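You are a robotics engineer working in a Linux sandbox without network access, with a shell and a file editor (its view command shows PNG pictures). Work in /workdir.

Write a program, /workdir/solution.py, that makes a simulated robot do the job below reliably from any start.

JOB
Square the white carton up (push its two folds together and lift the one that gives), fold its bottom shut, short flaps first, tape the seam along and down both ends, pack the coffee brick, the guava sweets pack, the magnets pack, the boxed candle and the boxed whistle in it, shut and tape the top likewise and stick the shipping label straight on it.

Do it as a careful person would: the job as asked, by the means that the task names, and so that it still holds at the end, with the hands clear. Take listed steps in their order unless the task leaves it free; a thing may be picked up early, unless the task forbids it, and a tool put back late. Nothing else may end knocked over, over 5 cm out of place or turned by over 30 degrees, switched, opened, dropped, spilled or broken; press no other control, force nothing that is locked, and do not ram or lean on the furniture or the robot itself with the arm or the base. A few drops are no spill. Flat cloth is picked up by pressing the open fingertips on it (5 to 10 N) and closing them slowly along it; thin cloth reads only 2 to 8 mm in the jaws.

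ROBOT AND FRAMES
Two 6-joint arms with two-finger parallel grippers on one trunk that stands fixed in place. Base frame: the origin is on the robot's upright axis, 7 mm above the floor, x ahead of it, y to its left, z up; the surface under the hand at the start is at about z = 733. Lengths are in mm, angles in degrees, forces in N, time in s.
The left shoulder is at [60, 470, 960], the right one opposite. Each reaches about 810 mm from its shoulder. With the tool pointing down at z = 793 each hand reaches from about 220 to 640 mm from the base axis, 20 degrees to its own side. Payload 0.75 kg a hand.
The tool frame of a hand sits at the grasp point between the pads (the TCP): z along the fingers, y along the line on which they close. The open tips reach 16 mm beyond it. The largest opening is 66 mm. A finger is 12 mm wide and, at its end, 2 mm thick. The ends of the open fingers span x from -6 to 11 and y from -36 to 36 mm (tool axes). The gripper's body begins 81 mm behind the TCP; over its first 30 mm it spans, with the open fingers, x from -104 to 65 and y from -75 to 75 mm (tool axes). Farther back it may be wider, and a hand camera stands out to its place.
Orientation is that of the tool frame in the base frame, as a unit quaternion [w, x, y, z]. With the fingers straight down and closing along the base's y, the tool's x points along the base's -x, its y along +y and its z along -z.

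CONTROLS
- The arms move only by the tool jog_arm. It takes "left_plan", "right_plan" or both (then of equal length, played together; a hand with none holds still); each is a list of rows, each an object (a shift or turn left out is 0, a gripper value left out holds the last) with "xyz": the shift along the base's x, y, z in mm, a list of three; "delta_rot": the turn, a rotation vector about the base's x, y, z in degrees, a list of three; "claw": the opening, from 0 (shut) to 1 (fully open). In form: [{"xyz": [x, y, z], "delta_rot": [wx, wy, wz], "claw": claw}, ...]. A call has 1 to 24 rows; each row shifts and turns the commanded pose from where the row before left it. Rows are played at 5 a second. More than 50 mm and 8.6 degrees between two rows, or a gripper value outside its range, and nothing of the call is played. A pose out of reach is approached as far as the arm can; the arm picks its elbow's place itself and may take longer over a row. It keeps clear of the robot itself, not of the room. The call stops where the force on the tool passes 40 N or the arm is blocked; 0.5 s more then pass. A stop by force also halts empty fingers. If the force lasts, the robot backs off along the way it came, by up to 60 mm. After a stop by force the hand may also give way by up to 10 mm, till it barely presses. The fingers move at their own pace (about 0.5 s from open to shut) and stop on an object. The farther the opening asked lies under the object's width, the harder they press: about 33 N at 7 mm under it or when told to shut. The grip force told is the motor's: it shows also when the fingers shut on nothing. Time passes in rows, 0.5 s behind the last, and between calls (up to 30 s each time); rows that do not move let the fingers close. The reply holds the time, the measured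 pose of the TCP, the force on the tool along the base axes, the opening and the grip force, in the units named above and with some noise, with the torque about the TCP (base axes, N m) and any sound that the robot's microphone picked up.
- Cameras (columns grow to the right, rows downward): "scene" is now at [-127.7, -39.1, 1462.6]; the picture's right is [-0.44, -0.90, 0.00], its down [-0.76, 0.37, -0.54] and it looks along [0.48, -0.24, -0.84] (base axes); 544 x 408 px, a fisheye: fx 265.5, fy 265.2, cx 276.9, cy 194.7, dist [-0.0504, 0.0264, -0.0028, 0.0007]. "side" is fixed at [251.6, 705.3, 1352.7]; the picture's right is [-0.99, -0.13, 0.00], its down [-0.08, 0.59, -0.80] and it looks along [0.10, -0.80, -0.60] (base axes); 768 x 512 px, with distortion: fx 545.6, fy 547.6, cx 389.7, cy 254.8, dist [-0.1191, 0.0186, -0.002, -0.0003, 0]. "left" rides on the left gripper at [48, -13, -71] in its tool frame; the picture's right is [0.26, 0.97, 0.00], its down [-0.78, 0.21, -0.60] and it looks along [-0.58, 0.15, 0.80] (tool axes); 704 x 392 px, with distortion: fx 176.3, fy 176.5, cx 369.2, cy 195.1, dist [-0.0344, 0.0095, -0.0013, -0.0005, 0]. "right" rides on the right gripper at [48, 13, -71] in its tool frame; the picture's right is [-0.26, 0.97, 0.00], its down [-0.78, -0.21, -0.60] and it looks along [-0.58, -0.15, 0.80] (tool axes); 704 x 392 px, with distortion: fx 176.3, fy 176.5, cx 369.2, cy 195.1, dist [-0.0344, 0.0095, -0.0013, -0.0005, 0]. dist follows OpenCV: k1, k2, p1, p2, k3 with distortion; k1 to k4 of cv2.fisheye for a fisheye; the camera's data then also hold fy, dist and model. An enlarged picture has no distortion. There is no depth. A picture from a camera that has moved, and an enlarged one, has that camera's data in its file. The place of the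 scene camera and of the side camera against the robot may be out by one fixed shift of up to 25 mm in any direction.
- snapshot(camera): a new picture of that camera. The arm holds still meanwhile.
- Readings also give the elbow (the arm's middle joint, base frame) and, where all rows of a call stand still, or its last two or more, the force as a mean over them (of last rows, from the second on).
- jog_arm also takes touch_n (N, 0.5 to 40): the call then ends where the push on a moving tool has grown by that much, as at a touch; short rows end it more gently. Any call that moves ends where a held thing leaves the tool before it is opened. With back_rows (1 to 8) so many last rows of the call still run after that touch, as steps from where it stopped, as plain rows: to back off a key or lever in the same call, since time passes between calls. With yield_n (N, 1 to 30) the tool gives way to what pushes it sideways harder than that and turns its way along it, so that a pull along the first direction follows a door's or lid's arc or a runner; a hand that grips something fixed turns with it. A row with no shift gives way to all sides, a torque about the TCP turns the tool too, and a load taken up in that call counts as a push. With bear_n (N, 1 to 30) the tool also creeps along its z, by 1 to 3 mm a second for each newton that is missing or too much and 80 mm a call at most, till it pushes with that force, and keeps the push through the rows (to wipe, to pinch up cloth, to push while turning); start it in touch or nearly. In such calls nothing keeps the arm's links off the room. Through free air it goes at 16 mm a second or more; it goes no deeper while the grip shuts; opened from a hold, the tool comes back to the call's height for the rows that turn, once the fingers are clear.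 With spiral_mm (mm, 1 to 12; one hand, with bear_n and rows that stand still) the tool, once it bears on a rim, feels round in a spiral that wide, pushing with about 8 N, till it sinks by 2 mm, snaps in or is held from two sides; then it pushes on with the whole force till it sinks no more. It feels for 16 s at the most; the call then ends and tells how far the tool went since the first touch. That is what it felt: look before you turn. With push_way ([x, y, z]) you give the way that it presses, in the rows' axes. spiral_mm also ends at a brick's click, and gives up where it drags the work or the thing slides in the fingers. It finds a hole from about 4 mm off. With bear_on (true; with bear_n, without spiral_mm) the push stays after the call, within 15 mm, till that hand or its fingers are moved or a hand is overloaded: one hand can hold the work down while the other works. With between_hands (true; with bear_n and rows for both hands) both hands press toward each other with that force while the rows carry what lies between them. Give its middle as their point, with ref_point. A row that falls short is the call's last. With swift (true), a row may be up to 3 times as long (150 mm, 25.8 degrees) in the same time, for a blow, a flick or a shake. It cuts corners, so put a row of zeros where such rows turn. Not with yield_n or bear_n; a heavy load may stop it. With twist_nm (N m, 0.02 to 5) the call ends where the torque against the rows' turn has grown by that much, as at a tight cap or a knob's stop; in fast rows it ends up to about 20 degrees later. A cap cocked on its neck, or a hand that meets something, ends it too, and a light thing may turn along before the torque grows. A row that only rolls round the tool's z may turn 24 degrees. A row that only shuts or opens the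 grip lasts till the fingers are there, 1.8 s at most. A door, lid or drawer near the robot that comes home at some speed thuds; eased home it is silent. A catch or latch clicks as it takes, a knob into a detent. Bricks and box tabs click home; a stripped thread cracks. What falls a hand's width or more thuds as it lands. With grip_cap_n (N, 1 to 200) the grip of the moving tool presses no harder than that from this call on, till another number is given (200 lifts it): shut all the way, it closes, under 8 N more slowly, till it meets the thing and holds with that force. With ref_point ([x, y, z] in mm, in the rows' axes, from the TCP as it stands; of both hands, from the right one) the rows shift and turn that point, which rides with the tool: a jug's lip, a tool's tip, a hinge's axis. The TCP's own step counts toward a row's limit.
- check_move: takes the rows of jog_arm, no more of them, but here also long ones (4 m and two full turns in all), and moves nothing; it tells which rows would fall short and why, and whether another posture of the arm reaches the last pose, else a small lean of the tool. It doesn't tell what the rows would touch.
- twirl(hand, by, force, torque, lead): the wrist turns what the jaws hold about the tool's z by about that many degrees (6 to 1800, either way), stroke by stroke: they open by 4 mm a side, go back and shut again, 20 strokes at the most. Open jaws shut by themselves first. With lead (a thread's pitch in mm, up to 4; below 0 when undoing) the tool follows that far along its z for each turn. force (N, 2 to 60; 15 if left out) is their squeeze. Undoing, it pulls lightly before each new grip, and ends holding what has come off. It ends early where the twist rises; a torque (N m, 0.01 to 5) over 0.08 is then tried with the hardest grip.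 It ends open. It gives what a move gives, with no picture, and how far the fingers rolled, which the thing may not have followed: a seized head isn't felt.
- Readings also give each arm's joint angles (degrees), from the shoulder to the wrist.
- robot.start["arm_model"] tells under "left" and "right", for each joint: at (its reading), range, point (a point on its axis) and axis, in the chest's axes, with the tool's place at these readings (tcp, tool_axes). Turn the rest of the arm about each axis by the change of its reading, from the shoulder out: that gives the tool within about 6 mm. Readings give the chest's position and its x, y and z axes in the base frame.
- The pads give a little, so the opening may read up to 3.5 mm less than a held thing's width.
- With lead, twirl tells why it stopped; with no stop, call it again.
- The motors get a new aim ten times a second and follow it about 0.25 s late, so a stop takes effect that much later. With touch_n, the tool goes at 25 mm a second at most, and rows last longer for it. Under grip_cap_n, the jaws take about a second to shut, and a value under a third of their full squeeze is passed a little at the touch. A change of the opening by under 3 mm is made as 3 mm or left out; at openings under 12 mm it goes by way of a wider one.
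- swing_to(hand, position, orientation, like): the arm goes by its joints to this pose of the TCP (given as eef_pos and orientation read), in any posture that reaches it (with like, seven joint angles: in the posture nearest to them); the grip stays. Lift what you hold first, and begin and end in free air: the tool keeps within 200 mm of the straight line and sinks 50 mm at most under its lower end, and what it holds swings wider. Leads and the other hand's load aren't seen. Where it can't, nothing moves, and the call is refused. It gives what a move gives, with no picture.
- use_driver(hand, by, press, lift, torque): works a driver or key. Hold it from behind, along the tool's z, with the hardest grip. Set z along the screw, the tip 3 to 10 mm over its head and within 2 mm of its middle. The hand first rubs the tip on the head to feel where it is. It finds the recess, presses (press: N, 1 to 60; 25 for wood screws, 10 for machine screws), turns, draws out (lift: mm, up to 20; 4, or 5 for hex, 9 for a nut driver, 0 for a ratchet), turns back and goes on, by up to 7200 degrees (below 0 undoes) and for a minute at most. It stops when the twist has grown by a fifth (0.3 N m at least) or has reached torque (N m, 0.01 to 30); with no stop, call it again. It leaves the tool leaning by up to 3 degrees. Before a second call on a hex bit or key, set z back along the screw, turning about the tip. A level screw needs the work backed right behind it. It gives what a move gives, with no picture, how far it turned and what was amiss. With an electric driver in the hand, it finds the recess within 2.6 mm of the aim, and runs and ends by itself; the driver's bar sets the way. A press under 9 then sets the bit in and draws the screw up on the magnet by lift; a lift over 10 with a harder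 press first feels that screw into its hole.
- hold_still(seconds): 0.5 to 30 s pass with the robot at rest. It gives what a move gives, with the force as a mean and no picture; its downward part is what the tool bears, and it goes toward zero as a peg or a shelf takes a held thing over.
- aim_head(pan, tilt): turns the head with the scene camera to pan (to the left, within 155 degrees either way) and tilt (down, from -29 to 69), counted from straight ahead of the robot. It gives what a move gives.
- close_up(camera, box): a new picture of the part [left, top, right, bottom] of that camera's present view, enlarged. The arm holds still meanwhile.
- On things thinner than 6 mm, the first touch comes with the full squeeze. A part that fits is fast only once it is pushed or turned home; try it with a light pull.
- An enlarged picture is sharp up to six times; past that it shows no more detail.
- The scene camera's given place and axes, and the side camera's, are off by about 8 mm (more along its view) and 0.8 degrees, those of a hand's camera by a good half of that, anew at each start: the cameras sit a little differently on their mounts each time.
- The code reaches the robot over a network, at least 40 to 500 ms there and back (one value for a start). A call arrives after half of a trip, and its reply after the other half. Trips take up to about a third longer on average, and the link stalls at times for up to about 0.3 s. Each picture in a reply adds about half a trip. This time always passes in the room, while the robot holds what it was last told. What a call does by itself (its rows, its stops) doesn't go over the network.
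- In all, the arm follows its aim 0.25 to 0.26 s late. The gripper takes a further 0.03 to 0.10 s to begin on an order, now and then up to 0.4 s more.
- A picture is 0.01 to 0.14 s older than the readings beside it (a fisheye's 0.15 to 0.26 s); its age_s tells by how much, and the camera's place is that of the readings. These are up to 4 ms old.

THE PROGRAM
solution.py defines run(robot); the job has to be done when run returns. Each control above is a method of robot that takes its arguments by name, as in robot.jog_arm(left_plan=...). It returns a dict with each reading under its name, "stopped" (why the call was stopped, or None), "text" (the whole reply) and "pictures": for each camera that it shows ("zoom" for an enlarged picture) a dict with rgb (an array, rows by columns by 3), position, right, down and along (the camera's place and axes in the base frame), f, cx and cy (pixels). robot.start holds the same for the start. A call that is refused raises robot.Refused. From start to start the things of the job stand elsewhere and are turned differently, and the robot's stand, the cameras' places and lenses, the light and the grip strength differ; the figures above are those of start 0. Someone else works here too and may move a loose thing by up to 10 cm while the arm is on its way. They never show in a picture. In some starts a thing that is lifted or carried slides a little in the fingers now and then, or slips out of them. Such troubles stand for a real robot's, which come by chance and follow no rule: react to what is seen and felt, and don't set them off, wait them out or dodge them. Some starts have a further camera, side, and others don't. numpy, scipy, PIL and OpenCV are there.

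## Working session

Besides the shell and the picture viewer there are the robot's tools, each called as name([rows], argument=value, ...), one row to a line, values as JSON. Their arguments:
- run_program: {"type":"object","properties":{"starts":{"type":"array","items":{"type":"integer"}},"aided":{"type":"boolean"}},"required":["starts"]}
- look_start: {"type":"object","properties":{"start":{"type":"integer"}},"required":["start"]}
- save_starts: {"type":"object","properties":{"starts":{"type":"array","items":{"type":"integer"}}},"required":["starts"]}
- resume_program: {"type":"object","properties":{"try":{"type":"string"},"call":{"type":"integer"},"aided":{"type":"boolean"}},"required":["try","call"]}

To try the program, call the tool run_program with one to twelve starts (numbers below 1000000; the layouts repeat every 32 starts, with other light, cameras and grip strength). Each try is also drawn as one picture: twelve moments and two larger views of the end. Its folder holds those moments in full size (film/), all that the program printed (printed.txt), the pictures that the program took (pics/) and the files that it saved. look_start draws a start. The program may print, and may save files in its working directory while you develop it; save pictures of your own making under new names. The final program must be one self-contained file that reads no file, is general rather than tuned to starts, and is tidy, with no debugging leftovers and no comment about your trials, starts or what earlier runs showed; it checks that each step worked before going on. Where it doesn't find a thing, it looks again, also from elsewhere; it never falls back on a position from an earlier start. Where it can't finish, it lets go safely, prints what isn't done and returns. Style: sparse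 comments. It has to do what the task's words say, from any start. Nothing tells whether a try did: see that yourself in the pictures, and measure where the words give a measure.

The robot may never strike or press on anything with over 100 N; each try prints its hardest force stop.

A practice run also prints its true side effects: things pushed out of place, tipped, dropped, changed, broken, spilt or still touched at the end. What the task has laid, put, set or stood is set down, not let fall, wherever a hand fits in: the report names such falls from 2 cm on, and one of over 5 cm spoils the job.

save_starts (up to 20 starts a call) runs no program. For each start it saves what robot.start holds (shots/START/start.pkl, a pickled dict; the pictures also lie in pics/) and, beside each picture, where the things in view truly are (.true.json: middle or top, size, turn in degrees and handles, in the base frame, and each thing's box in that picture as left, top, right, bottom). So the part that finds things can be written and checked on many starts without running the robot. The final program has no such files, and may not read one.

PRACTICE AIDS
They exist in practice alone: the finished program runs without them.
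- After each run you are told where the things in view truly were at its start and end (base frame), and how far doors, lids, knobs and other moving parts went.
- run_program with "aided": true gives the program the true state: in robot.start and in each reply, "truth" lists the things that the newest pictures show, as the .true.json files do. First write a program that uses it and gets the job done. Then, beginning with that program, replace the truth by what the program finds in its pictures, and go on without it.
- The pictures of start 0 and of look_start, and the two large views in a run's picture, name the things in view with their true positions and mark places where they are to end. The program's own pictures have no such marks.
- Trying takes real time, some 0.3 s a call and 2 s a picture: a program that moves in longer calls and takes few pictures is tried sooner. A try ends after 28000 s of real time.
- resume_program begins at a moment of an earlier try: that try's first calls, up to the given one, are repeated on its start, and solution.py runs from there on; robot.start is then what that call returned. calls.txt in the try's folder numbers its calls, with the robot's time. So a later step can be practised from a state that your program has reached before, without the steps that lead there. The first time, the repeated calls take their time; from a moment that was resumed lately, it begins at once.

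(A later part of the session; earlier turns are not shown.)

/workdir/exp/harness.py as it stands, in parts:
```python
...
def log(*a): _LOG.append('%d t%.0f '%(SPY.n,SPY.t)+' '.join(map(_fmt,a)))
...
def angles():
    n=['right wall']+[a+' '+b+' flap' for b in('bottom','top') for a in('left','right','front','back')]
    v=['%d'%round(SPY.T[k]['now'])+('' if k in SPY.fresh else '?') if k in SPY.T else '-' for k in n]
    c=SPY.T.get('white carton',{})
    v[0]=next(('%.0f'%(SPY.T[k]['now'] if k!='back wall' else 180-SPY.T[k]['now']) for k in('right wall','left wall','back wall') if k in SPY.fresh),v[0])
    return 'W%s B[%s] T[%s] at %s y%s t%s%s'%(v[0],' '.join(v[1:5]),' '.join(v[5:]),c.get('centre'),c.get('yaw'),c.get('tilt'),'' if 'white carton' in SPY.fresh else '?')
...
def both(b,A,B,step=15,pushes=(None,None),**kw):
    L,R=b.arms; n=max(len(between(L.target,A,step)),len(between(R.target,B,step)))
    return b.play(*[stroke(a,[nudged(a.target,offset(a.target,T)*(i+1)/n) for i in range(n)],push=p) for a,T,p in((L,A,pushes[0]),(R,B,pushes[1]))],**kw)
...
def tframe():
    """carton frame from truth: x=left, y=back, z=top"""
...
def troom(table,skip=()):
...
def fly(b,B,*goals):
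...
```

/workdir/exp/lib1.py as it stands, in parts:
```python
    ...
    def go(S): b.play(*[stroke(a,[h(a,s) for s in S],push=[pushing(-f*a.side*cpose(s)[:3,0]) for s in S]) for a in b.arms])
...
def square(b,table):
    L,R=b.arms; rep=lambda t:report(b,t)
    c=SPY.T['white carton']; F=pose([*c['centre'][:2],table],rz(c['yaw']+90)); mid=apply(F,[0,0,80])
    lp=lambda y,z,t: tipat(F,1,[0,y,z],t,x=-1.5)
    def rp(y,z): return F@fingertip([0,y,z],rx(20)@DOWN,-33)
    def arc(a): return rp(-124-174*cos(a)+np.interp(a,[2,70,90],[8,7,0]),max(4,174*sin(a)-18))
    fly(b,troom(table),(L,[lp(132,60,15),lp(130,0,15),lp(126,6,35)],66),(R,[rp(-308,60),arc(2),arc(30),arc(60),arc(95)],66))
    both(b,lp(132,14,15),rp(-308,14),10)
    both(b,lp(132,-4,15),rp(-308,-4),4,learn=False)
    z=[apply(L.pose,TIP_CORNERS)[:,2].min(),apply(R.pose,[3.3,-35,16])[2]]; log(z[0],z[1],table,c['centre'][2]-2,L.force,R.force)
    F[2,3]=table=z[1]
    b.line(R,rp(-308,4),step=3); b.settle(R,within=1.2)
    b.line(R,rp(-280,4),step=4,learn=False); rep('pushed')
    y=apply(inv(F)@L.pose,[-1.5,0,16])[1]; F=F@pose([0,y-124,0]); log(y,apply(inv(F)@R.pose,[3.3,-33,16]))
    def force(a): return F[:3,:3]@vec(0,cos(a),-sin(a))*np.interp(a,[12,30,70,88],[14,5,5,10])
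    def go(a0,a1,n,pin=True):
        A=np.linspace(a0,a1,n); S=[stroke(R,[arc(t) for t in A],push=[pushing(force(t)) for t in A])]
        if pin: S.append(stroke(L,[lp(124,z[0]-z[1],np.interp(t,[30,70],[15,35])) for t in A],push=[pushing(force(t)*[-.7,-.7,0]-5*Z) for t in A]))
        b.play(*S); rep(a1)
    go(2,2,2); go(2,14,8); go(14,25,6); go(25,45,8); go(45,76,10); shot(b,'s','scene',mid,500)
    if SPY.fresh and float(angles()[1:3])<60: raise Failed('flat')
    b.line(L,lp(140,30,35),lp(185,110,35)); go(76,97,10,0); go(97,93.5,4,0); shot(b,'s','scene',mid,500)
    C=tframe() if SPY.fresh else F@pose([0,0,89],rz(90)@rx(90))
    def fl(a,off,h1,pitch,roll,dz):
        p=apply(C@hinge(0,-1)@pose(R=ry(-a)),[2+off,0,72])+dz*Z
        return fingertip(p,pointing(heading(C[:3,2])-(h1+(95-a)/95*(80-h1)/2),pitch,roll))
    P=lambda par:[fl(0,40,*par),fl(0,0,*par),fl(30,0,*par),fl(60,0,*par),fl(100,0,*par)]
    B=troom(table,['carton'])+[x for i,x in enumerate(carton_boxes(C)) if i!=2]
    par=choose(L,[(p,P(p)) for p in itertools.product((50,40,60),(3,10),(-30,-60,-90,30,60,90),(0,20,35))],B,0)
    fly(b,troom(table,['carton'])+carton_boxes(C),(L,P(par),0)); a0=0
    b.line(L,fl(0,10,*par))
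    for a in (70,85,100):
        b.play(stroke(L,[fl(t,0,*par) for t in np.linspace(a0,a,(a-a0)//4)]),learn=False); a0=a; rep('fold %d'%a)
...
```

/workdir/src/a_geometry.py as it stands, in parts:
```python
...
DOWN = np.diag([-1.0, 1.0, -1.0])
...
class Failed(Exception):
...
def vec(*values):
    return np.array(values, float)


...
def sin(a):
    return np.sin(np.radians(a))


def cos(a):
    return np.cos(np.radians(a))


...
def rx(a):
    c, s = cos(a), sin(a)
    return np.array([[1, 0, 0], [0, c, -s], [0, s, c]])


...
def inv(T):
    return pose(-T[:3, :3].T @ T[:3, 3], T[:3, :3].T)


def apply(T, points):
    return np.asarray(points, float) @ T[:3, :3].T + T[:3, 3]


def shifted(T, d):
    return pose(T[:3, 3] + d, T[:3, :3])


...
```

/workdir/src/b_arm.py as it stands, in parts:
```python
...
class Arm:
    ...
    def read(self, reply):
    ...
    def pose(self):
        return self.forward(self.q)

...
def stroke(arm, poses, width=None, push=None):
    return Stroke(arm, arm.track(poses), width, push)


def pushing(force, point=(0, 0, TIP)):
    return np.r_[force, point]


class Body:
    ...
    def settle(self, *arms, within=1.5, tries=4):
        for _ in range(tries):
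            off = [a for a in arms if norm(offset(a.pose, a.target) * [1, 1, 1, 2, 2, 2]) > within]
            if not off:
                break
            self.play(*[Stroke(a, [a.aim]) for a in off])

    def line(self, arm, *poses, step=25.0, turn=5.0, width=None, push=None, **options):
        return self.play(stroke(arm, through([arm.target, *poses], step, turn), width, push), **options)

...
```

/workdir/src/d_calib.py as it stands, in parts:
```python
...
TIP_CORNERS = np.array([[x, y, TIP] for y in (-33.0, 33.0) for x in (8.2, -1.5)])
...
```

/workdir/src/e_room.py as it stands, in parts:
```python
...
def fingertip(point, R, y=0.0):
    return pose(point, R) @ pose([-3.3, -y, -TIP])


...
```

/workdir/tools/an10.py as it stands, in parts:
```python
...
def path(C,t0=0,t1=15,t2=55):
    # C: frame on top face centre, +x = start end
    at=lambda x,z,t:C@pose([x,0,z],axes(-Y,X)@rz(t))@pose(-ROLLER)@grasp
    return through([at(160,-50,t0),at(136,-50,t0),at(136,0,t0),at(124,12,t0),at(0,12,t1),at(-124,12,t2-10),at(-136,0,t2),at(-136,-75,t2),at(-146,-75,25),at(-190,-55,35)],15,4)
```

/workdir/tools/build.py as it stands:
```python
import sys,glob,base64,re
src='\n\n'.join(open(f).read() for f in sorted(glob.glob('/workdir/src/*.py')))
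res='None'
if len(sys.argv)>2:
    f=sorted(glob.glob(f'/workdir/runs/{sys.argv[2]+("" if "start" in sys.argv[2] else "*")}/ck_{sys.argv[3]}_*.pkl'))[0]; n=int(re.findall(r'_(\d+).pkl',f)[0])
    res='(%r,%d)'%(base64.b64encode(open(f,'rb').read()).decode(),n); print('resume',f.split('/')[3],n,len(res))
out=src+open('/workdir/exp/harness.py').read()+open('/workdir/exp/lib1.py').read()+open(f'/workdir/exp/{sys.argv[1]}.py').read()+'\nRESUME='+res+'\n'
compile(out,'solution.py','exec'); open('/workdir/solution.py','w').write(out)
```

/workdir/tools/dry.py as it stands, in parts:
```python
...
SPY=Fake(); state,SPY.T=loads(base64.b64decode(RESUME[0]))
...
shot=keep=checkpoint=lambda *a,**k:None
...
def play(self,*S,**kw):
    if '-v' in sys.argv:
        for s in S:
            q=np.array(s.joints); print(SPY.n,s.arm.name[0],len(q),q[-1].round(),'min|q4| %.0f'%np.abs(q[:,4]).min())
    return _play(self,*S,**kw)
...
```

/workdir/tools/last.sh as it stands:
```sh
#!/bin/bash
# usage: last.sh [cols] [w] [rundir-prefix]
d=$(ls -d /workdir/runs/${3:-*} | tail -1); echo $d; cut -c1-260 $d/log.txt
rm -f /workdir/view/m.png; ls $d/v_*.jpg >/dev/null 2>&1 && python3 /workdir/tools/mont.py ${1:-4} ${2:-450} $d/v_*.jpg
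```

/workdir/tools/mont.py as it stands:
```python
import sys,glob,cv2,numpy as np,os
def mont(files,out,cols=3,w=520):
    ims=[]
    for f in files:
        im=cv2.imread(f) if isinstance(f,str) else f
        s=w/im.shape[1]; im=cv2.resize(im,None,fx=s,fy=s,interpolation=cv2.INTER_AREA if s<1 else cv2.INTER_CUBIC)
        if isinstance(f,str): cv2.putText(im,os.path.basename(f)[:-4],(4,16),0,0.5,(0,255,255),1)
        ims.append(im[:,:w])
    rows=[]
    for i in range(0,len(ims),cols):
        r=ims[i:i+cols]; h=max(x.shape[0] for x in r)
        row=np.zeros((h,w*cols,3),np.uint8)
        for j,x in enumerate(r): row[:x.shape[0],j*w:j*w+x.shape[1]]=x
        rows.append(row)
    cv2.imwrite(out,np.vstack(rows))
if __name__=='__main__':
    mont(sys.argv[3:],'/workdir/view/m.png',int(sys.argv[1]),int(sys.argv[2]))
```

resume_program(try="040_start22", call=34, aided=true)

```text
start 22: the program ran to its end; ended at 107 s after 15 calls; force stops 0; side effects: order carton back is still touched; order carton left is still touched; order carton right is still touched; picture: runs/042_start22/film.png
truly, at the start (base frame, mm): white carton middle [428.0, -30.0, 738.0], turned -93.0 degrees; coffee brick middle [273.0, 204.0, 754.0], turned -102.0 degrees; white carton inside top [383.0, -27.0, 824.0], turned -93.0 degrees; guava sweets pack middle [392.0, 288.0, 751.0], turned 140.0 degrees; magnets pack middle [436.0, 171.0, 748.0], turned 114.0 degrees; boxed candle middle [539.0, 291.0, 755.0], turned -97.0 degrees; boxed whistle middle [613.0, 75.0, 753.0], turned -148.0 degrees; shipping label middle [666.0, -241.0, 811.0], turned -82.0 degrees; white carton back wall middle [420.0, -199.0, 747.0], turned to 178.0 degrees (shut 90.0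, open 0.0); white carton back bottom flap middle [326.0, -195.0, 747.0], turned to 0.0 degrees (shut 90.0, open 0.0); white carton back top flap middle [514.0, -204.0, 747.0], turned to 0.0 degrees (shut 90.0, open 0.0); white carton front bottom flap middle [334.0, -25.0, 738.0], turned to 0.0 degrees (shut 90.0, open 0.0); white carton left wall middle [430.0, 6.0, 744.0], turned to 2.0 degrees (shut 90.0, open 0.0); white carton left bottom flap middle [340.0, 10.0, 744.0], turned to 0.0 degrees (shut 90.0, open 0.0); white carton front top flap middle [522.0, -34.0, 738.0], turned to 0.0 degrees (shut 90.0, open 0.0); white carton left top flap middle [519.0, 1.0, 744.0], turned to 0.0 degrees (shut 90.0, open 0.0)
truly, at the end (base frame, mm): white carton middle [442.0, -2.0, 803.0], turned -92.0 degrees; coffee brick middle [273.0, 204.0, 754.0], turned -102.0 degrees; white carton inside top [400.0, 48.0, 876.0], turned -92.0 degrees; guava sweets pack middle [392.0, 288.0, 751.0], turned 140.0 degrees; magnets pack middle [436.0, 171.0, 748.0], turned 114.0 degrees; boxed candle middle [539.0, 291.0, 755.0], turned -97.0 degrees; boxed whistle middle [620.0, 75.0, 753.0], turned -150.0 degrees; shipping label middle [666.0, -241.0, 811.0], turned -82.0 degrees; white carton back wall middle [437.0, -138.0, 904.0], turned to 178.0 degrees (shut 90.0, open 0.0); white carton right bottom flap middle [346.0, -168.0, 918.0], turned to -0.0 degrees (shut 90.0, open 0.0); white carton left wall middle [444.0, 31.0, 789.0], turned to 2.0 degrees (shut 90.0, open 0.0); white carton back bottom flap middle [343.0, -134.0, 905.0], turned to 0.0 degrees (shut 90.0, open 0.0); white carton back top flap middle [531.0, -142.0, 904.0], turned to 0.0 degrees (shut 90.0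, open 0.0); white carton left top flap middle [534.0, 28.0, 789.0], turned to 0.0 degrees (shut 90.0, open 0.0); white carton left bottom flap middle [354.0, 35.0, 789.0], turned to 0.0 degrees (shut 90.0, open 0.0); white carton front top flap middle [536.0, -6.0, 803.0], turned to 0.0 degrees (shut 90.0, open 0.0)
truly, parts that move: white carton back wall turns from 90 (shut) to 0 (open) degrees: 178 at the start, 178 to 178 on the way, 178 at the end; white carton back bottom flap turns from 90 (shut) to 0 (open) degrees: 0 at the start, 0 to 0 on the way, 0 at the end; white carton back top flap turns from 90 (shut) to 0 (open) degrees: 0 at the start, 0 to 0 on the way, 0 at the end; white carton front bottom flap turns from 90 (shut) to 0 (open) degrees: 0 at the start, 0 to 0 on the way, 0 at the end; white carton left wall turns from 90 (shut) to 0 (open) degrees: 2 at the start, 2 to 2 on the way, 2 at the end; white carton left bottom flap turns from 90 (shut) to 0 (open) degrees: 0 at the start, 0 to 0 on the way, 0 at the end; white carton front top flap turns from 90 (shut) to 0 (open) degrees: 0 at the start, 0 to 0 on the way, 0 at the end; white carton left top flap turns from 90 (shut) to 0 (open) degrees: 0 at the start, 0 to 0 on the way, 0 at the end
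<run_path>.Failed: flat
```

```bash
cd /workdir && tools/last.sh 4 450
```

```text
/workdir/runs/042_start22
38 t87 735.69 737.07 738.49 736.00 [-6.4  6.3  6.6] [-5.4 -4.4 13.6]
43 t95 pushed W2 B[0 0 0? 0] T[0 0? 0? 0] (424 -115 743) h87 z(1 89 0) e (2 -1 4) (0 -2 -1) F (-8 7 8) (-4 -3 2)
43 t95 130.76 [   0.3 -288.7    2.9]
44 t96 2 W2 B[0 0 0? 0] T[0 0? 0? 0] (428 -113 743) h86 z(1 89 0) e (4 -3 2) (0 4 -1) F (-6 15 10) (-6 -11 2)
45 t99 14 W2 B[0 0 0? 0] T[0 0? 0? 0] (428 -113 752) h86 z(-2 88 0) e (4 -2 2) (-1 0 -4) F (0 11 8) (0 -12 -5)
46 t101 25 W2 B[0 0 0? 0] T[0 0? 0? 0] (429 -111 766) h86 z(-6 84 0) e (4 -2 2) (0 -8 -6) F (2 4 16) (-1 -13 -4)
47 t104 45 W2 B[0 0 0? 0] T[0 0? 0? 0] (433 -98 796) h86 z(-14 76 0) e (7 5 4) (5 -21 -6) F (1 7 14) (-4 -22 0)
48 t107 76 W2 B[0 0 0? 0] T[0 0? 0? 0] (439 -70 854) h88 z(-33 57 0) e (8 5 6) (8 -14 1) F (-1 7 10) (-9 -20 11)
49 t107 
 line 956, in main|table,C=square(b,table)|
 line 936, in square|if SPY.fresh and float(angles()[1:3])<60: raise Failed('flat')|<run_path>.Failed: flat
49 t107 END real 36
```

View /workdir/view/m.png

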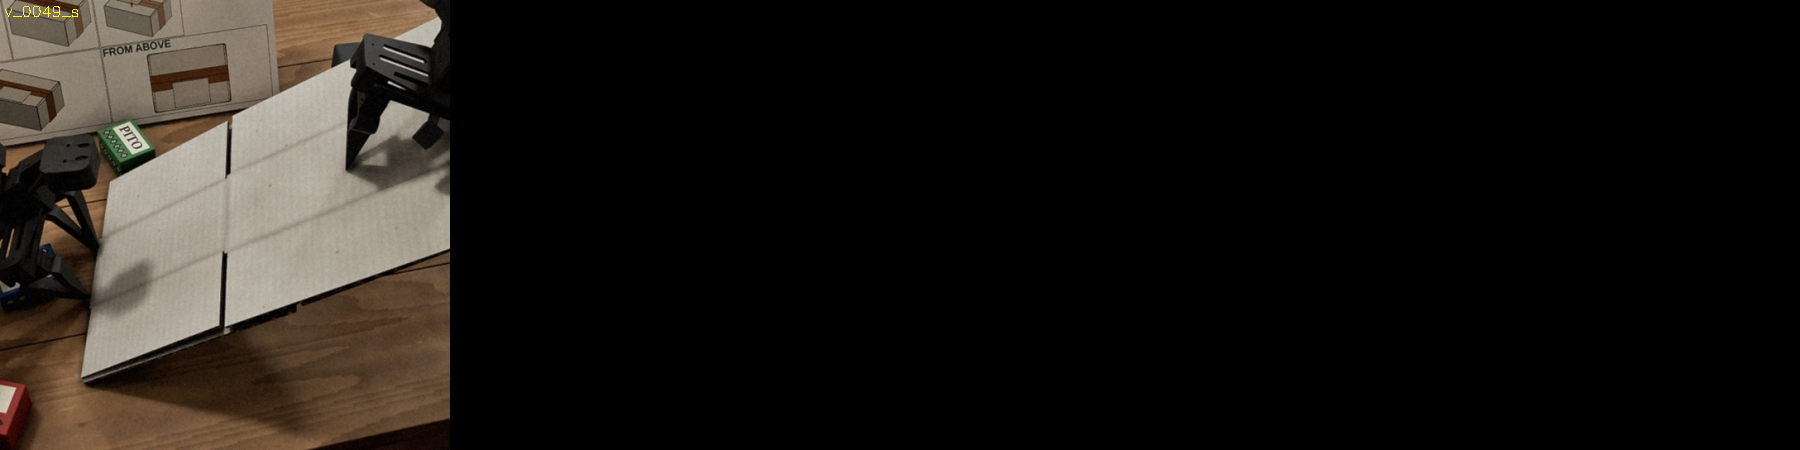

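```bash
cd /workdir && sed -i 's/lp(132,60,15),lp(130,0,15)/lp(132,60,28),lp(130,0,28)/; s/lp(132,14,15)/lp(132,16,28)/; s/lp(132,-4,15)/lp(132,-1,28)/; s/lp(124,z\[0\]-z\[1\],np.interp(t,\[30,70\],\[15,35\]))/lp(124,z[0]-z[1]+4.5,np.interp(t,[30,70],[28,35]))/' exp/lib1.py
python3 tools/build.py e18 040_start22 cal && python3 tools/dry.py | head -1
```

```text
resume 040_start22 34 27267
dry ok
```

resume_program(try="040_start22", call=34, aided=true)

```text
start 22: the program ran to its end; ended at 109 s after 16 calls; force stops 0; side effects: order carton back is still touched; order carton left is still touched; order carton right is still touched; picture: runs/043_start22/film.png
truly, at the start (base frame, mm): white carton middle [428.0, -30.0, 738.0], turned -93.0 degrees; coffee brick middle [273.0, 204.0, 754.0], turned -102.0 degrees; white carton inside top [383.0, -27.0, 824.0], turned -93.0 degrees; guava sweets pack middle [392.0, 288.0, 751.0], turned 140.0 degrees; magnets pack middle [436.0, 171.0, 748.0], turned 114.0 degrees; boxed candle middle [539.0, 291.0, 755.0], turned -97.0 degrees; boxed whistle middle [613.0, 75.0, 753.0], turned -148.0 degrees; shipping label middle [666.0, -241.0, 811.0], turned -82.0 degrees; white carton back wall middle [420.0, -199.0, 747.0], turned to 178.0 degrees (shut 90.0, open 0.0); white carton back bottom flap middle [326.0, -195.0, 747.0], turned to 0.0 degrees (shut 90.0, open 0.0); white carton back top flap middle [514.0, -204.0, 747.0], turned to 0.0 degrees (shut 90.0, open 0.0); white carton front bottom flap middle [334.0, -25.0, 738.0], turned to 0.0 degrees (shut 90.0, open 0.0); white carton left wall middle [430.0, 6.0, 744.0], turned to 2.0 degrees (shut 90.0, open 0.0); white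 carton left bottom flap middle [340.0, 10.0, 744.0], turned to 0.0 degrees (shut 90.0, open 0.0); white carton front top flap middle [522.0, -34.0, 738.0], turned to 0.0 degrees (shut 90.0, open 0.0); white carton left top flap middle [519.0, 1.0, 744.0], turned to 0.0 degrees (shut 90.0, open 0.0)
truly, at the end (base frame, mm): white carton middle [435.0, -1.0, 803.0], turned -92.0 degrees; coffee brick middle [273.0, 204.0, 754.0], turned -102.0 degrees; white carton inside top [393.0, 48.0, 876.0], turned -92.0 degrees; guava sweets pack middle [392.0, 288.0, 751.0], turned 140.0 degrees; magnets pack middle [436.0, 171.0, 748.0], turned 114.0 degrees; boxed candle middle [539.0, 291.0, 755.0], turned -97.0 degrees; boxed whistle middle [613.0, 75.0, 753.0], turned -148.0 degrees; shipping label middle [666.0, -241.0, 811.0], turned -82.0 degrees; white carton back wall middle [430.0, -138.0, 905.0], turned to 178.0 degrees (shut 90.0, open 0.0); white carton left wall middle [437.0, 32.0, 789.0], turned to 2.0 degrees (shut 90.0, open 0.0); white carton right bottom flap middle [339.0, -167.0, 918.0], turned to -0.0 degrees (shut 90.0, open 0.0); white carton back top flap middle [524.0, -141.0, 905.0], turned to 0.0 degrees (shut 90.0, open 0.0); white carton back bottom flap middle [336.0, -134.0, 905.0], turned to 0.0 degrees (shut 90.0, open 0.0); white carton left top flap middle [526.0, 29.0, 789.0], turned to 0.0 degrees (shut 90.0, open 0.0); white carton left bottom flap middle [347.0, 35.0, 789.0], turned to 0.0 degrees (shut 90.0, open 0.0); white carton front top flap middle [529.0, -5.0, 803.0], turned to 0.0 degrees (shut 90.0, open 0.0)
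truly, parts that move: white carton back wall turns from 90 (shut) to 0 (open) degrees: 178 at the start, 178 to 178 on the way, 178 at the end; white carton back bottom flap turns from 90 (shut) to 0 (open) degrees: 0 at the start, 0 to 0 on the way, 0 at the end; white carton back top flap turns from 90 (shut) to 0 (open) degrees: 0 at the start, 0 to 0 on the way, 0 at the end; white carton front bottom flap turns from 90 (shut) to 0 (open) degrees: 0 at the start, 0 to 0 on the way, 0 at the end; white carton left wall turns from 90 (shut) to 0 (open) degrees: 2 at the start, 2 to 2 on the way, 2 at the end; white carton left bottom flap turns from 90 (shut) to 0 (open) degrees: 0 at the start, 0 to 0 on the way, 0 at the end; white carton front top flap turns from 90 (shut) to 0 (open) degrees: 0 at the start, 0 to 0 on the way, 0 at the end; white carton left top flap turns from 90 (shut) to 0 (open) degrees: 0 at the start, 0 to 0 on the way, 0 at the end
<run_path>.Failed: flat
```

```bash
cd /workdir && tools/last.sh 4 450
```

```text
/workdir/runs/043_start22
38 t87 736.02 736.99 738.49 736.00 [-5.1  3.9  3.9] [-6.8 -3.2 13.9]
44 t96 pushed W2 B[0 0 0? 0] T[0 0? 0? 0] (424 -114 743) h87 z(1 89 0) e (3 -2 3) (5 -1 1) F (-6 4 6) (-5 -2 2)
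44 t96 129.87 [   5.1 -286.9    5. ]
45 t97 2 W2 B[0 0 0? 0] T[0 0? 0? 0] (424 -112 743) h87 z(1 89 0) e (5 -2 2) (4 5 1) F (-4 13 7) (-6 -11 0)
46 t100 14 W2 B[0 0 0? 0] T[0 0? 0? 0] (423 -111 751) h87 z(-1 89 0) e (5 -2 2) (3 2 -4) F (0 13 8) (-1 -14 -5)
47 t102 25 W2 B[0 0 0? 0] T[0 0? 0? 0] (424 -109 766) h87 z(-6 84 0) e (6 -2 2) (3 -7 -4) F (-1 9 11) (-3 -12 -4)
48 t105 45 W2 B[0 0 0? 0] T[0 0? 0? 0] (428 -95 809) h87 z(-18 72 0) e (9 3 2) (3 -2 -1) F (7 3 13) (0 -3 -4)
49 t108 76 W2 B[0 0 0? 0] T[0 0? 0? 0] (433 -70 854) h88 z(-33 57 0) e (10 6 2) (11 -13 1) F (0 6 12) (-10 -19 11)
50 t108 
 line 956, in main|table,C=square(b,table)|
 line 936, in square|if SPY.fresh and float(angles()[1:3])<60: raise Failed('flat')|<run_path>.Failed: flat
50 t108 END real 34
```

```bash
cd /workdir && python3 - <<'E'
s=open('exp/lib1.py').read()
s=s.replace("[14,5,5,10])","[f0,5,5,10])").replace("go(2,2,2); go(2,14,8); go(14,25,6);","""f0=8; go(2,2,2); go(2,12,8)
    for f0 in(14,20,26,32):
        go(12,12,3)
        if SPY.fresh and float(angles()[1:3])>4: break
    shot(b,'r','right',apply(F,[0,-295,30]),60); shot(b,'l','left',apply(F,[0,124,0]),120)
    if SPY.fresh and float(angles()[1:3])<4: raise Failed('flat')
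    go(12,25,6);""")
open('exp/lib1.py','w').write(s)
E
python3 tools/build.py e18 040_start22 cal && python3 tools/dry.py | head -1
```

```text
resume 040_start22 34 27267
dry ok
```

resume_program(try="040_start22", call=34, aided=true)

```text
start 22: the program ran to its end; ended at 105 s after 16 calls; force stops 0; side effects: order carton right is still touched; order carton left is still touched; picture: runs/044_start22/film.png
truly, at the start (base frame, mm): white carton middle [428.0, -30.0, 738.0], turned -93.0 degrees; coffee brick middle [273.0, 204.0, 754.0], turned -102.0 degrees; white carton inside top [383.0, -27.0, 824.0], turned -93.0 degrees; guava sweets pack middle [392.0, 288.0, 751.0], turned 140.0 degrees; magnets pack middle [436.0, 171.0, 748.0], turned 114.0 degrees; boxed candle middle [539.0, 291.0, 755.0], turned -97.0 degrees; boxed whistle middle [613.0, 75.0, 753.0], turned -148.0 degrees; shipping label middle [666.0, -241.0, 811.0], turned -82.0 degrees; white carton back wall middle [420.0, -199.0, 747.0], turned to 178.0 degrees (shut 90.0, open 0.0); white carton back bottom flap middle [326.0, -195.0, 747.0], turned to 0.0 degrees (shut 90.0, open 0.0); white carton back top flap middle [514.0, -204.0, 747.0], turned to 0.0 degrees (shut 90.0, open 0.0); white carton front bottom flap middle [334.0, -25.0, 738.0], turned to 0.0 degrees (shut 90.0, open 0.0); white carton left wall middle [430.0, 6.0, 744.0], turned to 2.0 degrees (shut 90.0, open 0.0); white carton left bottom flap middle [340.0, 10.0, 744.0], turned to 0.0 degrees (shut 90.0, open 0.0); white carton front top flap middle [522.0, -34.0, 738.0], turned to 0.0 degrees (shut 90.0, open 0.0); white carton left top flap middle [519.0, 1.0, 744.0],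 turned to 0.0 degrees (shut 90.0, open 0.0)
truly, at the end (base frame, mm): white carton middle [428.0, -26.0, 740.0], turned -94.0 degrees; coffee brick middle [273.0, 204.0, 754.0], turned -102.0 degrees; white carton inside top [384.0, -21.0, 827.0], turned -94.0 degrees; guava sweets pack middle [392.0, 288.0, 751.0], turned 140.0 degrees; magnets pack middle [436.0, 171.0, 748.0], turned 114.0 degrees; boxed candle middle [539.0, 291.0, 755.0], turned -97.0 degrees; boxed whistle middle [613.0, 75.0, 753.0], turned -148.0 degrees; shipping label middle [666.0, -241.0, 811.0], turned -82.0 degrees; white carton back wall middle [417.0, -195.0, 754.0], turned to 178.0 degrees (shut 90.0, open 0.0); white carton left wall middle [430.0, 9.0, 746.0], turned to 2.0 degrees (shut 90.0, open 0.0); white carton left top flap middle [520.0, 4.0, 746.0], turned to 0.0 degrees (shut 90.0, open 0.0); white carton back bottom flap middle [324.0, -189.0, 754.0], turned to 0.0 degrees (shut 90.0, open 0.0); white carton back top flap middle [511.0, -201.0, 754.0], turned to 0.0 degrees (shut 90.0, open 0.0); white carton left bottom flap middle [340.0, 15.0, 746.0], turned to 0.0 degrees (shut 90.0, open 0.0); white carton front top flap middle [522.0, -32.0, 740.0], turned to 0.0 degrees (shut 90.0, open 0.0); white carton front bottom flap middle [334.0, -20.0, 740.0], turned to -0.0 degrees (shut 90.0, open 0.0)
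truly, parts that move: white carton back wall turns from 90 (shut) to 0 (open) degrees: 178 at the start, 178 to 178 on the way, 178 at the end; white carton back bottom flap turns from 90 (shut) to 0 (open) degrees: 0 at the start, 0 to 0 on the way, 0 at the end; white carton back top flap turns from 90 (shut) to 0 (open) degrees: 0 at the start, 0 to 0 on the way, 0 at the end; white carton front bottom flap turns from 90 (shut) to 0 (open) degrees: 0 at the start, 0 to 0 on the way, -0 at the end; white carton left wall turns from 90 (shut) to 0 (open) degrees: 2 at the start, 2 to 2 on the way, 2 at the end; white carton left bottom flap turns from 90 (shut) to 0 (open) degrees: 0 at the start, 0 to 0 on the way, 0 at the end; white carton front top flap turns from 90 (shut) to 0 (open) degrees: 0 at the start, 0 to 0 on the way, 0 at the end; white carton left top flap turns from 90 (shut) to 0 (open) degrees: 0 at the start, 0 to 0 on the way, 0 at the end
<run_path>.Failed: flat
```

```bash
cd /workdir && tools/last.sh 3 500
```

```text
/workdir/runs/044_start22
38 t87 736.05 737.00 738.49 736.00 [-4.6  4.6  4.3] [-6.6 -3.5 15. ]
42 t93 pushed W2 B[0 0 0? 0] T[0 0? 0? 0] (424 -115 743) h87 z(1 89 0) e (4 -1 3) (2 -2 -1) F (-6 5 6) (-4 -2 2)
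42 t93 131.16 [   1.8 -288.6    2.8]
43 t95 2 W2 B[0 0 0? 0] T[0 0? 0? 0] (424 -112 743) h87 z(1 89 0) e (3 -2 0) (2 4 -1) F (-3 8 5) (-6 -5 1)
44 t97 12 W2 B[0 0 0? 0] T[0 0? 0? 0] (423 -112 747) h87 z(-1 89 0) e (3 -2 0) (-2 1 -8) F (-2 9 5) (-4 -6 -5)
45 t99 12 W2 B[0 0 0? 0] T[0 0? 0? 0] (423 -111 747) h87 z(-1 89 0) e (3 -2 0) (-2 3 -7) F (-2 14 10) (1 -12 -3)
46 t100 12 W2 B[0 0 0? 0] T[0 0? 0? 0] (423 -111 747) h86 z(-1 89 0) e (4 -2 0) (-2 3 -7) F (-2 18 9) (-4 -18 -3)
47 t102 12 W2 B[0 0 0? 0] T[0 0? 0? 0] (423 -111 747) h86 z(-1 89 0) e (4 -2 0) (-3 3 -7) F (-2 24 10) (-4 -24 -2)
48 t104 12 W2 B[0 0 0? 0] T[0 0? 0? 0] (423 -111 747) h86 z(-1 89 0) e (4 -2 0) (-3 3 -7) F (-1 27 9) (-4 -29 -3)
50 t104 
 line 962, in main|table,C=square(b,table)|
 line 940, in square|if SPY.fresh and float(angles()[1:3])<4: raise Failed('flat')|<run_path>.Failed: flat
50 t104 END real 30
```

View /workdir/view/m.png

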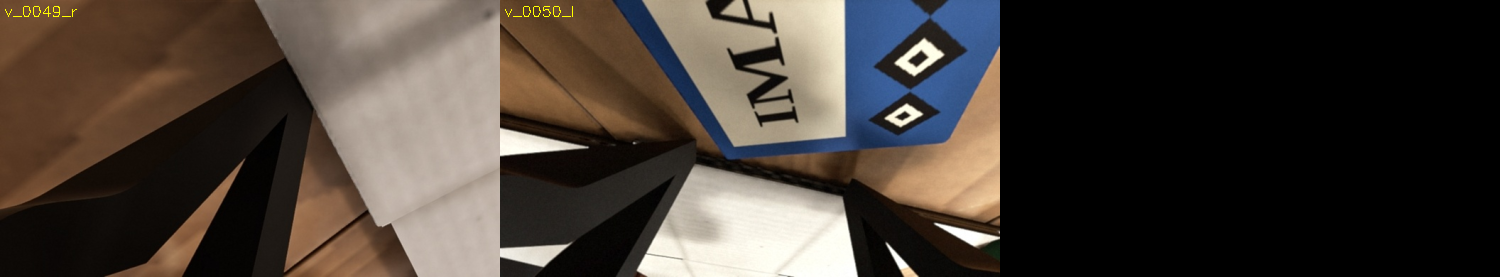

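```bash
cd /workdir && python3 - <<'E'
s=open('exp/lib1.py').read()
a=s.index("    def rp(y,z): return F@"); z=s.index("    C=tframe() if SPY.fresh else F@")
s=s[:a]+'''    def rp(y,z): return F@fingertip([0,y,z],rx(20)@DOWN,-33)
    def arc(a,out=0): return rp(-124-out-174*cos(a)+np.interp(a,[2,70,90],[8,7,0]),max(4,174*sin(a)-18))
    def cp(y,z): return F@fingertip([0,y,z],DOWN)
    def first(a,out=0): return cp(-124-out-174*cos(a),174*sin(a)-2)
    fly(b,troom(table),(L,[lp(132,60,35),lp(130,0,35)],66),(R,[cp(-312,60),first(2),first(70),arc(2),arc(30),arc(60),arc(95)],0))
    both(b,lp(132,16,35),cp(-312,14),10)
    both(b,lp(132,-1,35),cp(-312,-4),4,learn=False)
    z=[apply(L.pose,TIP_CORNERS)[:,2].min(),apply(R.pose,[3.3,0,16])[2]]; log(z[0],z[1],table,c['centre'][2]-2,L.force,R.force)
    F[2,3]=table=z[1]
    b.line(R,cp(-312,4),step=3); b.settle(R,within=1.2,tries=2)
    b.line(R,cp(-286,4),step=4,learn=False); rep('pushed')
    y=apply(inv(F)@L.pose,[-1.5,0,16])[1]; F=F@pose([0,y-124,0]); log(y,apply(inv(F)@R.pose,[3.3,0,16]))
    def force(a): return F[:3,:3]@vec(0,cos(a*k),-sin(a*k))*np.interp(a,[20,35,70,88],[f0,5,5,10])
    def go(path,a0,a1,n,pin=True):
        A=np.linspace(a0,a1,n); S=[stroke(R,[path(t) for t in A],push=[pushing(force(t)) for t in A])]
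        if pin: S.append(stroke(L,[lp(124,z[0]-z[1]+5.5,35) for t in A],push=[pushing(force(t)*[-.7,-.7,0]-5*Z) for t in A]))
        b.play(*S); rep(a1)
    f0,k=12,.5
    go(first,2,2,2); go(first,2,14,8); go(first,14,25,6); go(first,25,45,8)
    if SPY.fresh and float(angles()[1:3])<20: raise Failed('flat')
    go(first,45,70,8)
    b.play(stroke(R,[first(t,o) for t,o in zip(np.linspace(70,15,12),np.linspace(0,12,12))]),learn=False); rep('down')
    b.line(R,first(15,25),shifted(first(15,25),90*Z)); b.line(R,arc(40,30),width=66); rep('free')
    b.line(R,arc(28,15),arc(14,15),step=10); b.line(R,arc(14),step=5,learn=False); rep('straddle'); f0,k=5,1
    go(arc,14,45,10); go(arc,45,76,10); shot(b,'s','scene',mid,500)
    if SPY.fresh and float(angles()[1:3])<60: raise Failed('flat')
    b.line(L,lp(140,30,35),lp(185,110,35)); go(arc,76,97,10,0); go(arc,97,93.5,4,0); shot(b,'s','scene',mid,500)
'''+s[z:]
open('exp/lib1.py','w').write(s)
E
python3 tools/build.py e18 040_start22 cal && python3 tools/dry.py | head -1
```

```text
resume 040_start22 34 27267
dry ok
```

resume_program(try="040_start22", call=34, aided=true)

```text
start 22: the program ran to its end; ended at 103 s after 12 calls; force stops 0; side effects: order carton left is still touched; order carton back is still touched; picture: runs/045_start22/film.png
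truly, at the start (base frame, mm): white carton middle [428.0, -30.0, 738.0], turned -93.0 degrees; coffee brick middle [273.0, 204.0, 754.0], turned -102.0 degrees; white carton inside top [383.0, -27.0, 824.0], turned -93.0 degrees; guava sweets pack middle [392.0, 288.0, 751.0], turned 140.0 degrees; magnets pack middle [436.0, 171.0, 748.0], turned 114.0 degrees; boxed candle middle [539.0, 291.0, 755.0], turned -97.0 degrees; boxed whistle middle [613.0, 75.0, 753.0], turned -148.0 degrees; shipping label middle [666.0, -241.0, 811.0], turned -82.0 degrees; white carton back wall middle [420.0, -199.0, 747.0], turned to 178.0 degrees (shut 90.0, open 0.0); white carton back bottom flap middle [326.0, -195.0, 747.0], turned to 0.0 degrees (shut 90.0, open 0.0); white carton back top flap middle [514.0, -204.0, 747.0], turned to 0.0 degrees (shut 90.0, open 0.0); white carton front bottom flap middle [334.0, -25.0, 738.0], turned to 0.0 degrees (shut 90.0, open 0.0); white carton left wall middle [430.0, 6.0, 744.0], turned to 2.0 degrees (shut 90.0, open 0.0); white carton left bottom flap middle [340.0, 10.0, 744.0], turned to 0.0 degrees (shut 90.0, open 0.0); white carton front top flap middle [522.0, -34.0, 738.0], turned to 0.0 degrees (shut 90.0, open 0.0); white carton left top flap middle [519.0, 1.0, 744.0], turned to 0.0 degrees (shut 90.0, open 0.0)
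truly, at the end (base frame, mm): white carton middle [434.0, -18.0, 772.0], turned -93.0 degrees; coffee brick middle [273.0, 204.0, 754.0], turned -102.0 degrees; white carton inside top [391.0, 9.0, 855.0], turned -93.0 degrees; guava sweets pack middle [392.0, 288.0, 751.0], turned 140.0 degrees; magnets pack middle [436.0, 171.0, 748.0], turned 114.0 degrees; boxed candle middle [539.0, 291.0, 755.0], turned -97.0 degrees; boxed whistle middle [613.0, 75.0, 753.0], turned -148.0 degrees; shipping label middle [666.0, -241.0, 811.0], turned -82.0 degrees; white carton right wall middle [425.0, -213.0, 834.0], turned to 2.1 degrees (shut 90.0, open 0.0); white carton left wall middle [436.0, 18.0, 768.0], turned to 2.1 degrees (shut 90.0, open 0.0); white carton left top flap middle [526.0, 13.0, 768.0], turned to 0.0 degrees (shut 90.0, open 0.0); white carton back wall middle [426.0, -177.0, 831.0], turned to 177.9 degrees (shut 90.0, open 0.0); white carton right bottom flap middle [335.0, -208.0, 834.0], turned to -0.0 degrees (shut 90.0, open 0.0); white carton left bottom flap middle [346.0, 22.0, 768.0], turned to 0.0 degrees (shut 90.0, open 0.0); white carton front top flap middle [528.0, -22.0, 772.0], turned to 0.0 degrees (shut 90.0, open 0.0); white carton back bottom flap middle [333.0, -173.0, 831.0], turned to 0.0 degrees (shut 90.0, open 0.0)
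truly, parts that move: white carton back wall turns from 90 (shut) to 0 (open) degrees: 178 at the start, 177.9 to 178 on the way, 177.9 at the end; white carton back bottom flap turns from 90 (shut) to 0 (open) degrees: 0 at the start, 0 to 0 on the way, 0 at the end; white carton back top flap turns from 90 (shut) to 0 (open) degrees: 0 at the start, 0 to 0 on the way, 0 at the end; white carton front bottom flap turns from 90 (shut) to 0 (open) degrees: 0 at the start, 0 to 0 on the way, 0 at the end; white carton left wall turns from 90 (shut) to 0 (open) degrees: 2 at the start, 2 to 2.1 on the way, 2.1 at the end; white carton left bottom flap turns from 90 (shut) to 0 (open) degrees: 0 at the start, 0 to 0 on the way, 0 at the end; white carton front top flap turns from 90 (shut) to 0 (open) degrees: 0 at the start, 0 to 0 on the way, 0 at the end; white carton left top flap turns from 90 (shut) to 0 (open) degrees: 0 at the start, 0 to 0 on the way, 0 at the end
<run_path>.Failed: flat
```

```bash
cd /workdir && tools/last.sh 4 450
```

```text
/workdir/runs/045_start22
38 t87 736.00 736.96 738.49 736.00 [-8.3  6.7 11.4] [-2.4 -1.7  7.1]
42 t94 pushed W2 B[0 0 0? 0] T[0 0? 0? 0] (424 -114 743) h87 z(1 89 0) e (0 -2 4) (2 -2 -3) F (-9 7 11) (-5 -4 2)
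42 t94 129.65 [   2.1 -293.7    1.2]
43 t95 2 W2 B[0 0 0? 0] T[0 0? 0? 0] (425 -112 743) h87 z(1 89 0) e (1 -1 0) (2 7 -3) F (-4 12 8) (0 -8 5)
44 t98 14 W2 B[0 0 0? 0] T[0 0? 0? 0] (424 -111 760) h87 z(-4 86 0) e (1 -1 0) (1 4 -5) F (-3 12 8) (-3 -11 -4)
45 t100 25 W2 B[0 0 0? 0] T[0 0? 0? 0] (425 -109 776) h87 z(-9 81 0) e (1 -1 0) (2 -3 -5) F (-5 13 9) (-3 -13 -3)
46 t102 45 W2 B[0 0 0? 0] T[0 0? 0 0?] (430 -98 801) h87 z(-16 74 0) e (6 4 0) (6 -19 -2) F (-3 12 11) (-5 -22 2)
46 t102 
 line 965, in main|table,C=square(b,table)|
 line 939, in square|if SPY.fresh and float(angles()[1:3])<20: raise Failed('flat')|<run_path>.Failed: flat
46 t102 END real 24
```

```bash
cd /workdir && python3 - <<'E'
s=open('exp/lib1.py').read()
s=s.replace("go(first,2,2,2); go(first,2,14,8); go(first,14,25,6);","""go(first,2,2,2); go(first,2,11,6)
    for f0 in(17,22,27,32,37):
        go(first,11,11,3)
        if SPY.fresh and float(angles()[1:3])>4: break
    if SPY.fresh and float(angles()[1:3])<4: raise Failed('flat')
    f0=10; go(first,11,25,6);""")
open('exp/lib1.py','w').write(s)
E
python3 tools/build.py e18 040_start22 cal && python3 tools/dry.py | head -1
```

```text
resume 040_start22 34 27267
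dry ok
```

resume_program(try="040_start22", call=34, aided=true)

```text
start 22: the program ran to its end; ended at 106 s after 15 calls; force stops 0; side effects: order carton left is still touched; order carton back is still touched; picture: runs/046_start22/film.png
truly, at the start (base frame, mm): white carton middle [428.0, -30.0, 738.0], turned -93.0 degrees; coffee brick middle [273.0, 204.0, 754.0], turned -102.0 degrees; white carton inside top [383.0, -27.0, 824.0], turned -93.0 degrees; guava sweets pack middle [392.0, 288.0, 751.0], turned 140.0 degrees; magnets pack middle [436.0, 171.0, 748.0], turned 114.0 degrees; boxed candle middle [539.0, 291.0, 755.0], turned -97.0 degrees; boxed whistle middle [613.0, 75.0, 753.0], turned -148.0 degrees; shipping label middle [666.0, -241.0, 811.0], turned -82.0 degrees; white carton back wall middle [420.0, -199.0, 747.0], turned to 178.0 degrees (shut 90.0, open 0.0); white carton back bottom flap middle [326.0, -195.0, 747.0], turned to 0.0 degrees (shut 90.0, open 0.0); white carton back top flap middle [514.0, -204.0, 747.0], turned to 0.0 degrees (shut 90.0, open 0.0); white carton front bottom flap middle [334.0, -25.0, 738.0], turned to 0.0 degrees (shut 90.0, open 0.0); white carton left wall middle [430.0, 6.0, 744.0], turned to 2.0 degrees (shut 90.0, open 0.0); white carton left bottom flap middle [340.0, 10.0, 744.0], turned to 0.0 degrees (shut 90.0, open 0.0); white carton front top flap middle [522.0, -34.0, 738.0], turned to 0.0 degrees (shut 90.0, open 0.0); white carton left top flap middle [519.0, 1.0, 744.0], turned to 0.0 degrees (shut 90.0, open 0.0)
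truly, at the end (base frame, mm): white carton middle [433.0, -24.0, 746.0], turned -93.0 degrees; coffee brick middle [273.0, 204.0, 754.0], turned -102.0 degrees; white carton inside top [388.0, -16.0, 832.0], turned -93.0 degrees; guava sweets pack middle [392.0, 288.0, 751.0], turned 140.0 degrees; magnets pack middle [436.0, 171.0, 748.0], turned 114.0 degrees; boxed candle middle [539.0, 291.0, 755.0], turned -97.0 degrees; boxed whistle middle [613.0, 75.0, 753.0], turned -148.0 degrees; shipping label middle [666.0, -241.0, 811.0], turned -82.0 degrees; white carton left wall middle [434.0, 11.0, 750.0], turned to 2.1 degrees (shut 90.0, open 0.0); white carton back wall middle [423.0, -193.0, 767.0], turned to 178.0 degrees (shut 90.0, open 0.0); white carton left top flap middle [524.0, 6.0, 750.0], turned to 0.0 degrees (shut 90.0, open 0.0); white carton right bottom flap middle [332.0, -224.0, 763.0], turned to -0.0 degrees (shut 90.0, open 0.0); white carton left bottom flap middle [345.0, 16.0, 750.0], turned to 0.0 degrees (shut 90.0, open 0.0); white carton back top flap middle [517.0, -198.0, 767.0], turned to 0.0 degrees (shut 90.0, open 0.0); white carton back bottom flap middle [330.0, -188.0, 767.0], turned to 0.0 degrees (shut 90.0, open 0.0); white carton front top flap middle [526.0, -29.0, 746.0], turned to 0.0 degrees (shut 90.0, open 0.0)
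truly, parts that move: white carton back wall turns from 90 (shut) to 0 (open) degrees: 178 at the start, 178 to 178 on the way, 178 at the end; white carton back bottom flap turns from 90 (shut) to 0 (open) degrees: 0 at the start, 0 to 0 on the way, 0 at the end; white carton back top flap turns from 90 (shut) to 0 (open) degrees: 0 at the start, 0 to 0 on the way, 0 at the end; white carton front bottom flap turns from 90 (shut) to 0 (open) degrees: 0 at the start, 0 to 0 on the way, 0 at the end; white carton left wall turns from 90 (shut) to 0 (open) degrees: 2 at the start, 2 to 2.1 on the way, 2.1 at the end; white carton left bottom flap turns from 90 (shut) to 0 (open) degrees: 0 at the start, 0 to 0 on the way, 0 at the end; white carton front top flap turns from 90 (shut) to 0 (open) degrees: 0 at the start, 0 to 0 on the way, 0 at the end; white carton left top flap turns from 90 (shut) to 0 (open) degrees: 0 at the start, 0 to 0 on the way, 0 at the end
<run_path>.Failed: flat
```

```bash
cd /workdir && tools/last.sh 4 450
```

```text
/workdir/runs/046_start22
38 t87 736.26 736.85 738.49 736.00 [-8.3  8.4 12.1] [-5.1 -1.4 10.6]
42 t94 pushed W2 B[0 0 0? 0] T[0 0? 0? 0] (424 -114 743) h87 z(1 89 0) e (0 -1 4) (2 -2 -3) F (-8 8 13) (-5 -4 1)
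42 t94 130.50 [   2.6 -293.9    1.1]
43 t95 2 W2 B[0 0 0? 0] T[0 0? 0? 0] (425 -111 743) h87 z(1 89 0) e (1 -1 0) (2 7 -3) F (-5 11 5) (-6 -10 5)
44 t97 11 W2 B[0 0 0? 0] T[0 0? 0? 0] (425 -111 756) h87 z(-3 87 0) e (1 -1 0) (2 5 -3) F (-3 13 6) (-1 -11 -4)
45 t99 11 W2 B[0 0 0? 0] T[0 0? 0? 0] (425 -111 756) h87 z(-3 87 0) e (1 -2 0) (2 5 -3) F (-4 16 8) (-2 -15 -2)
46 t100 11 W2 B[0 0 0? 0] T[0 0? 0? 0] (426 -110 756) h87 z(-3 87 0) e (3 -2 0) (3 5 -3) F (3 18 6) (-1 -20 -2)
47 t102 11 W2 B[0 0 0? 0] T[0 0? 0? 0] (426 -110 756) h87 z(-3 87 0) e (3 -1 0) (3 6 -3) F (3 21 6) (-2 -24 -2)
48 t104 11 W2 B[0 0 0? 0] T[0 0? 0? 0] (427 -109 757) h87 z(-3 87 0) e (4 -1 0) (4 6 -2) F (2 27 6) (-7 -33 -1)
49 t105 11 W2 B[0 0 0? 0] T[0 0? 0? 0] (428 -109 757) h87 z(-3 87 0) e (4 -1 0) (5 7 -2) F (0 30 8) (-4 -34 0)
49 t105 
 line 970, in main|table,C=square(b,table)|
 line 942, in square|if SPY.fresh and float(angles()[1:3])<4: raise Failed('flat')|<run_path>.Failed: flat
49 t105 END real 29
```

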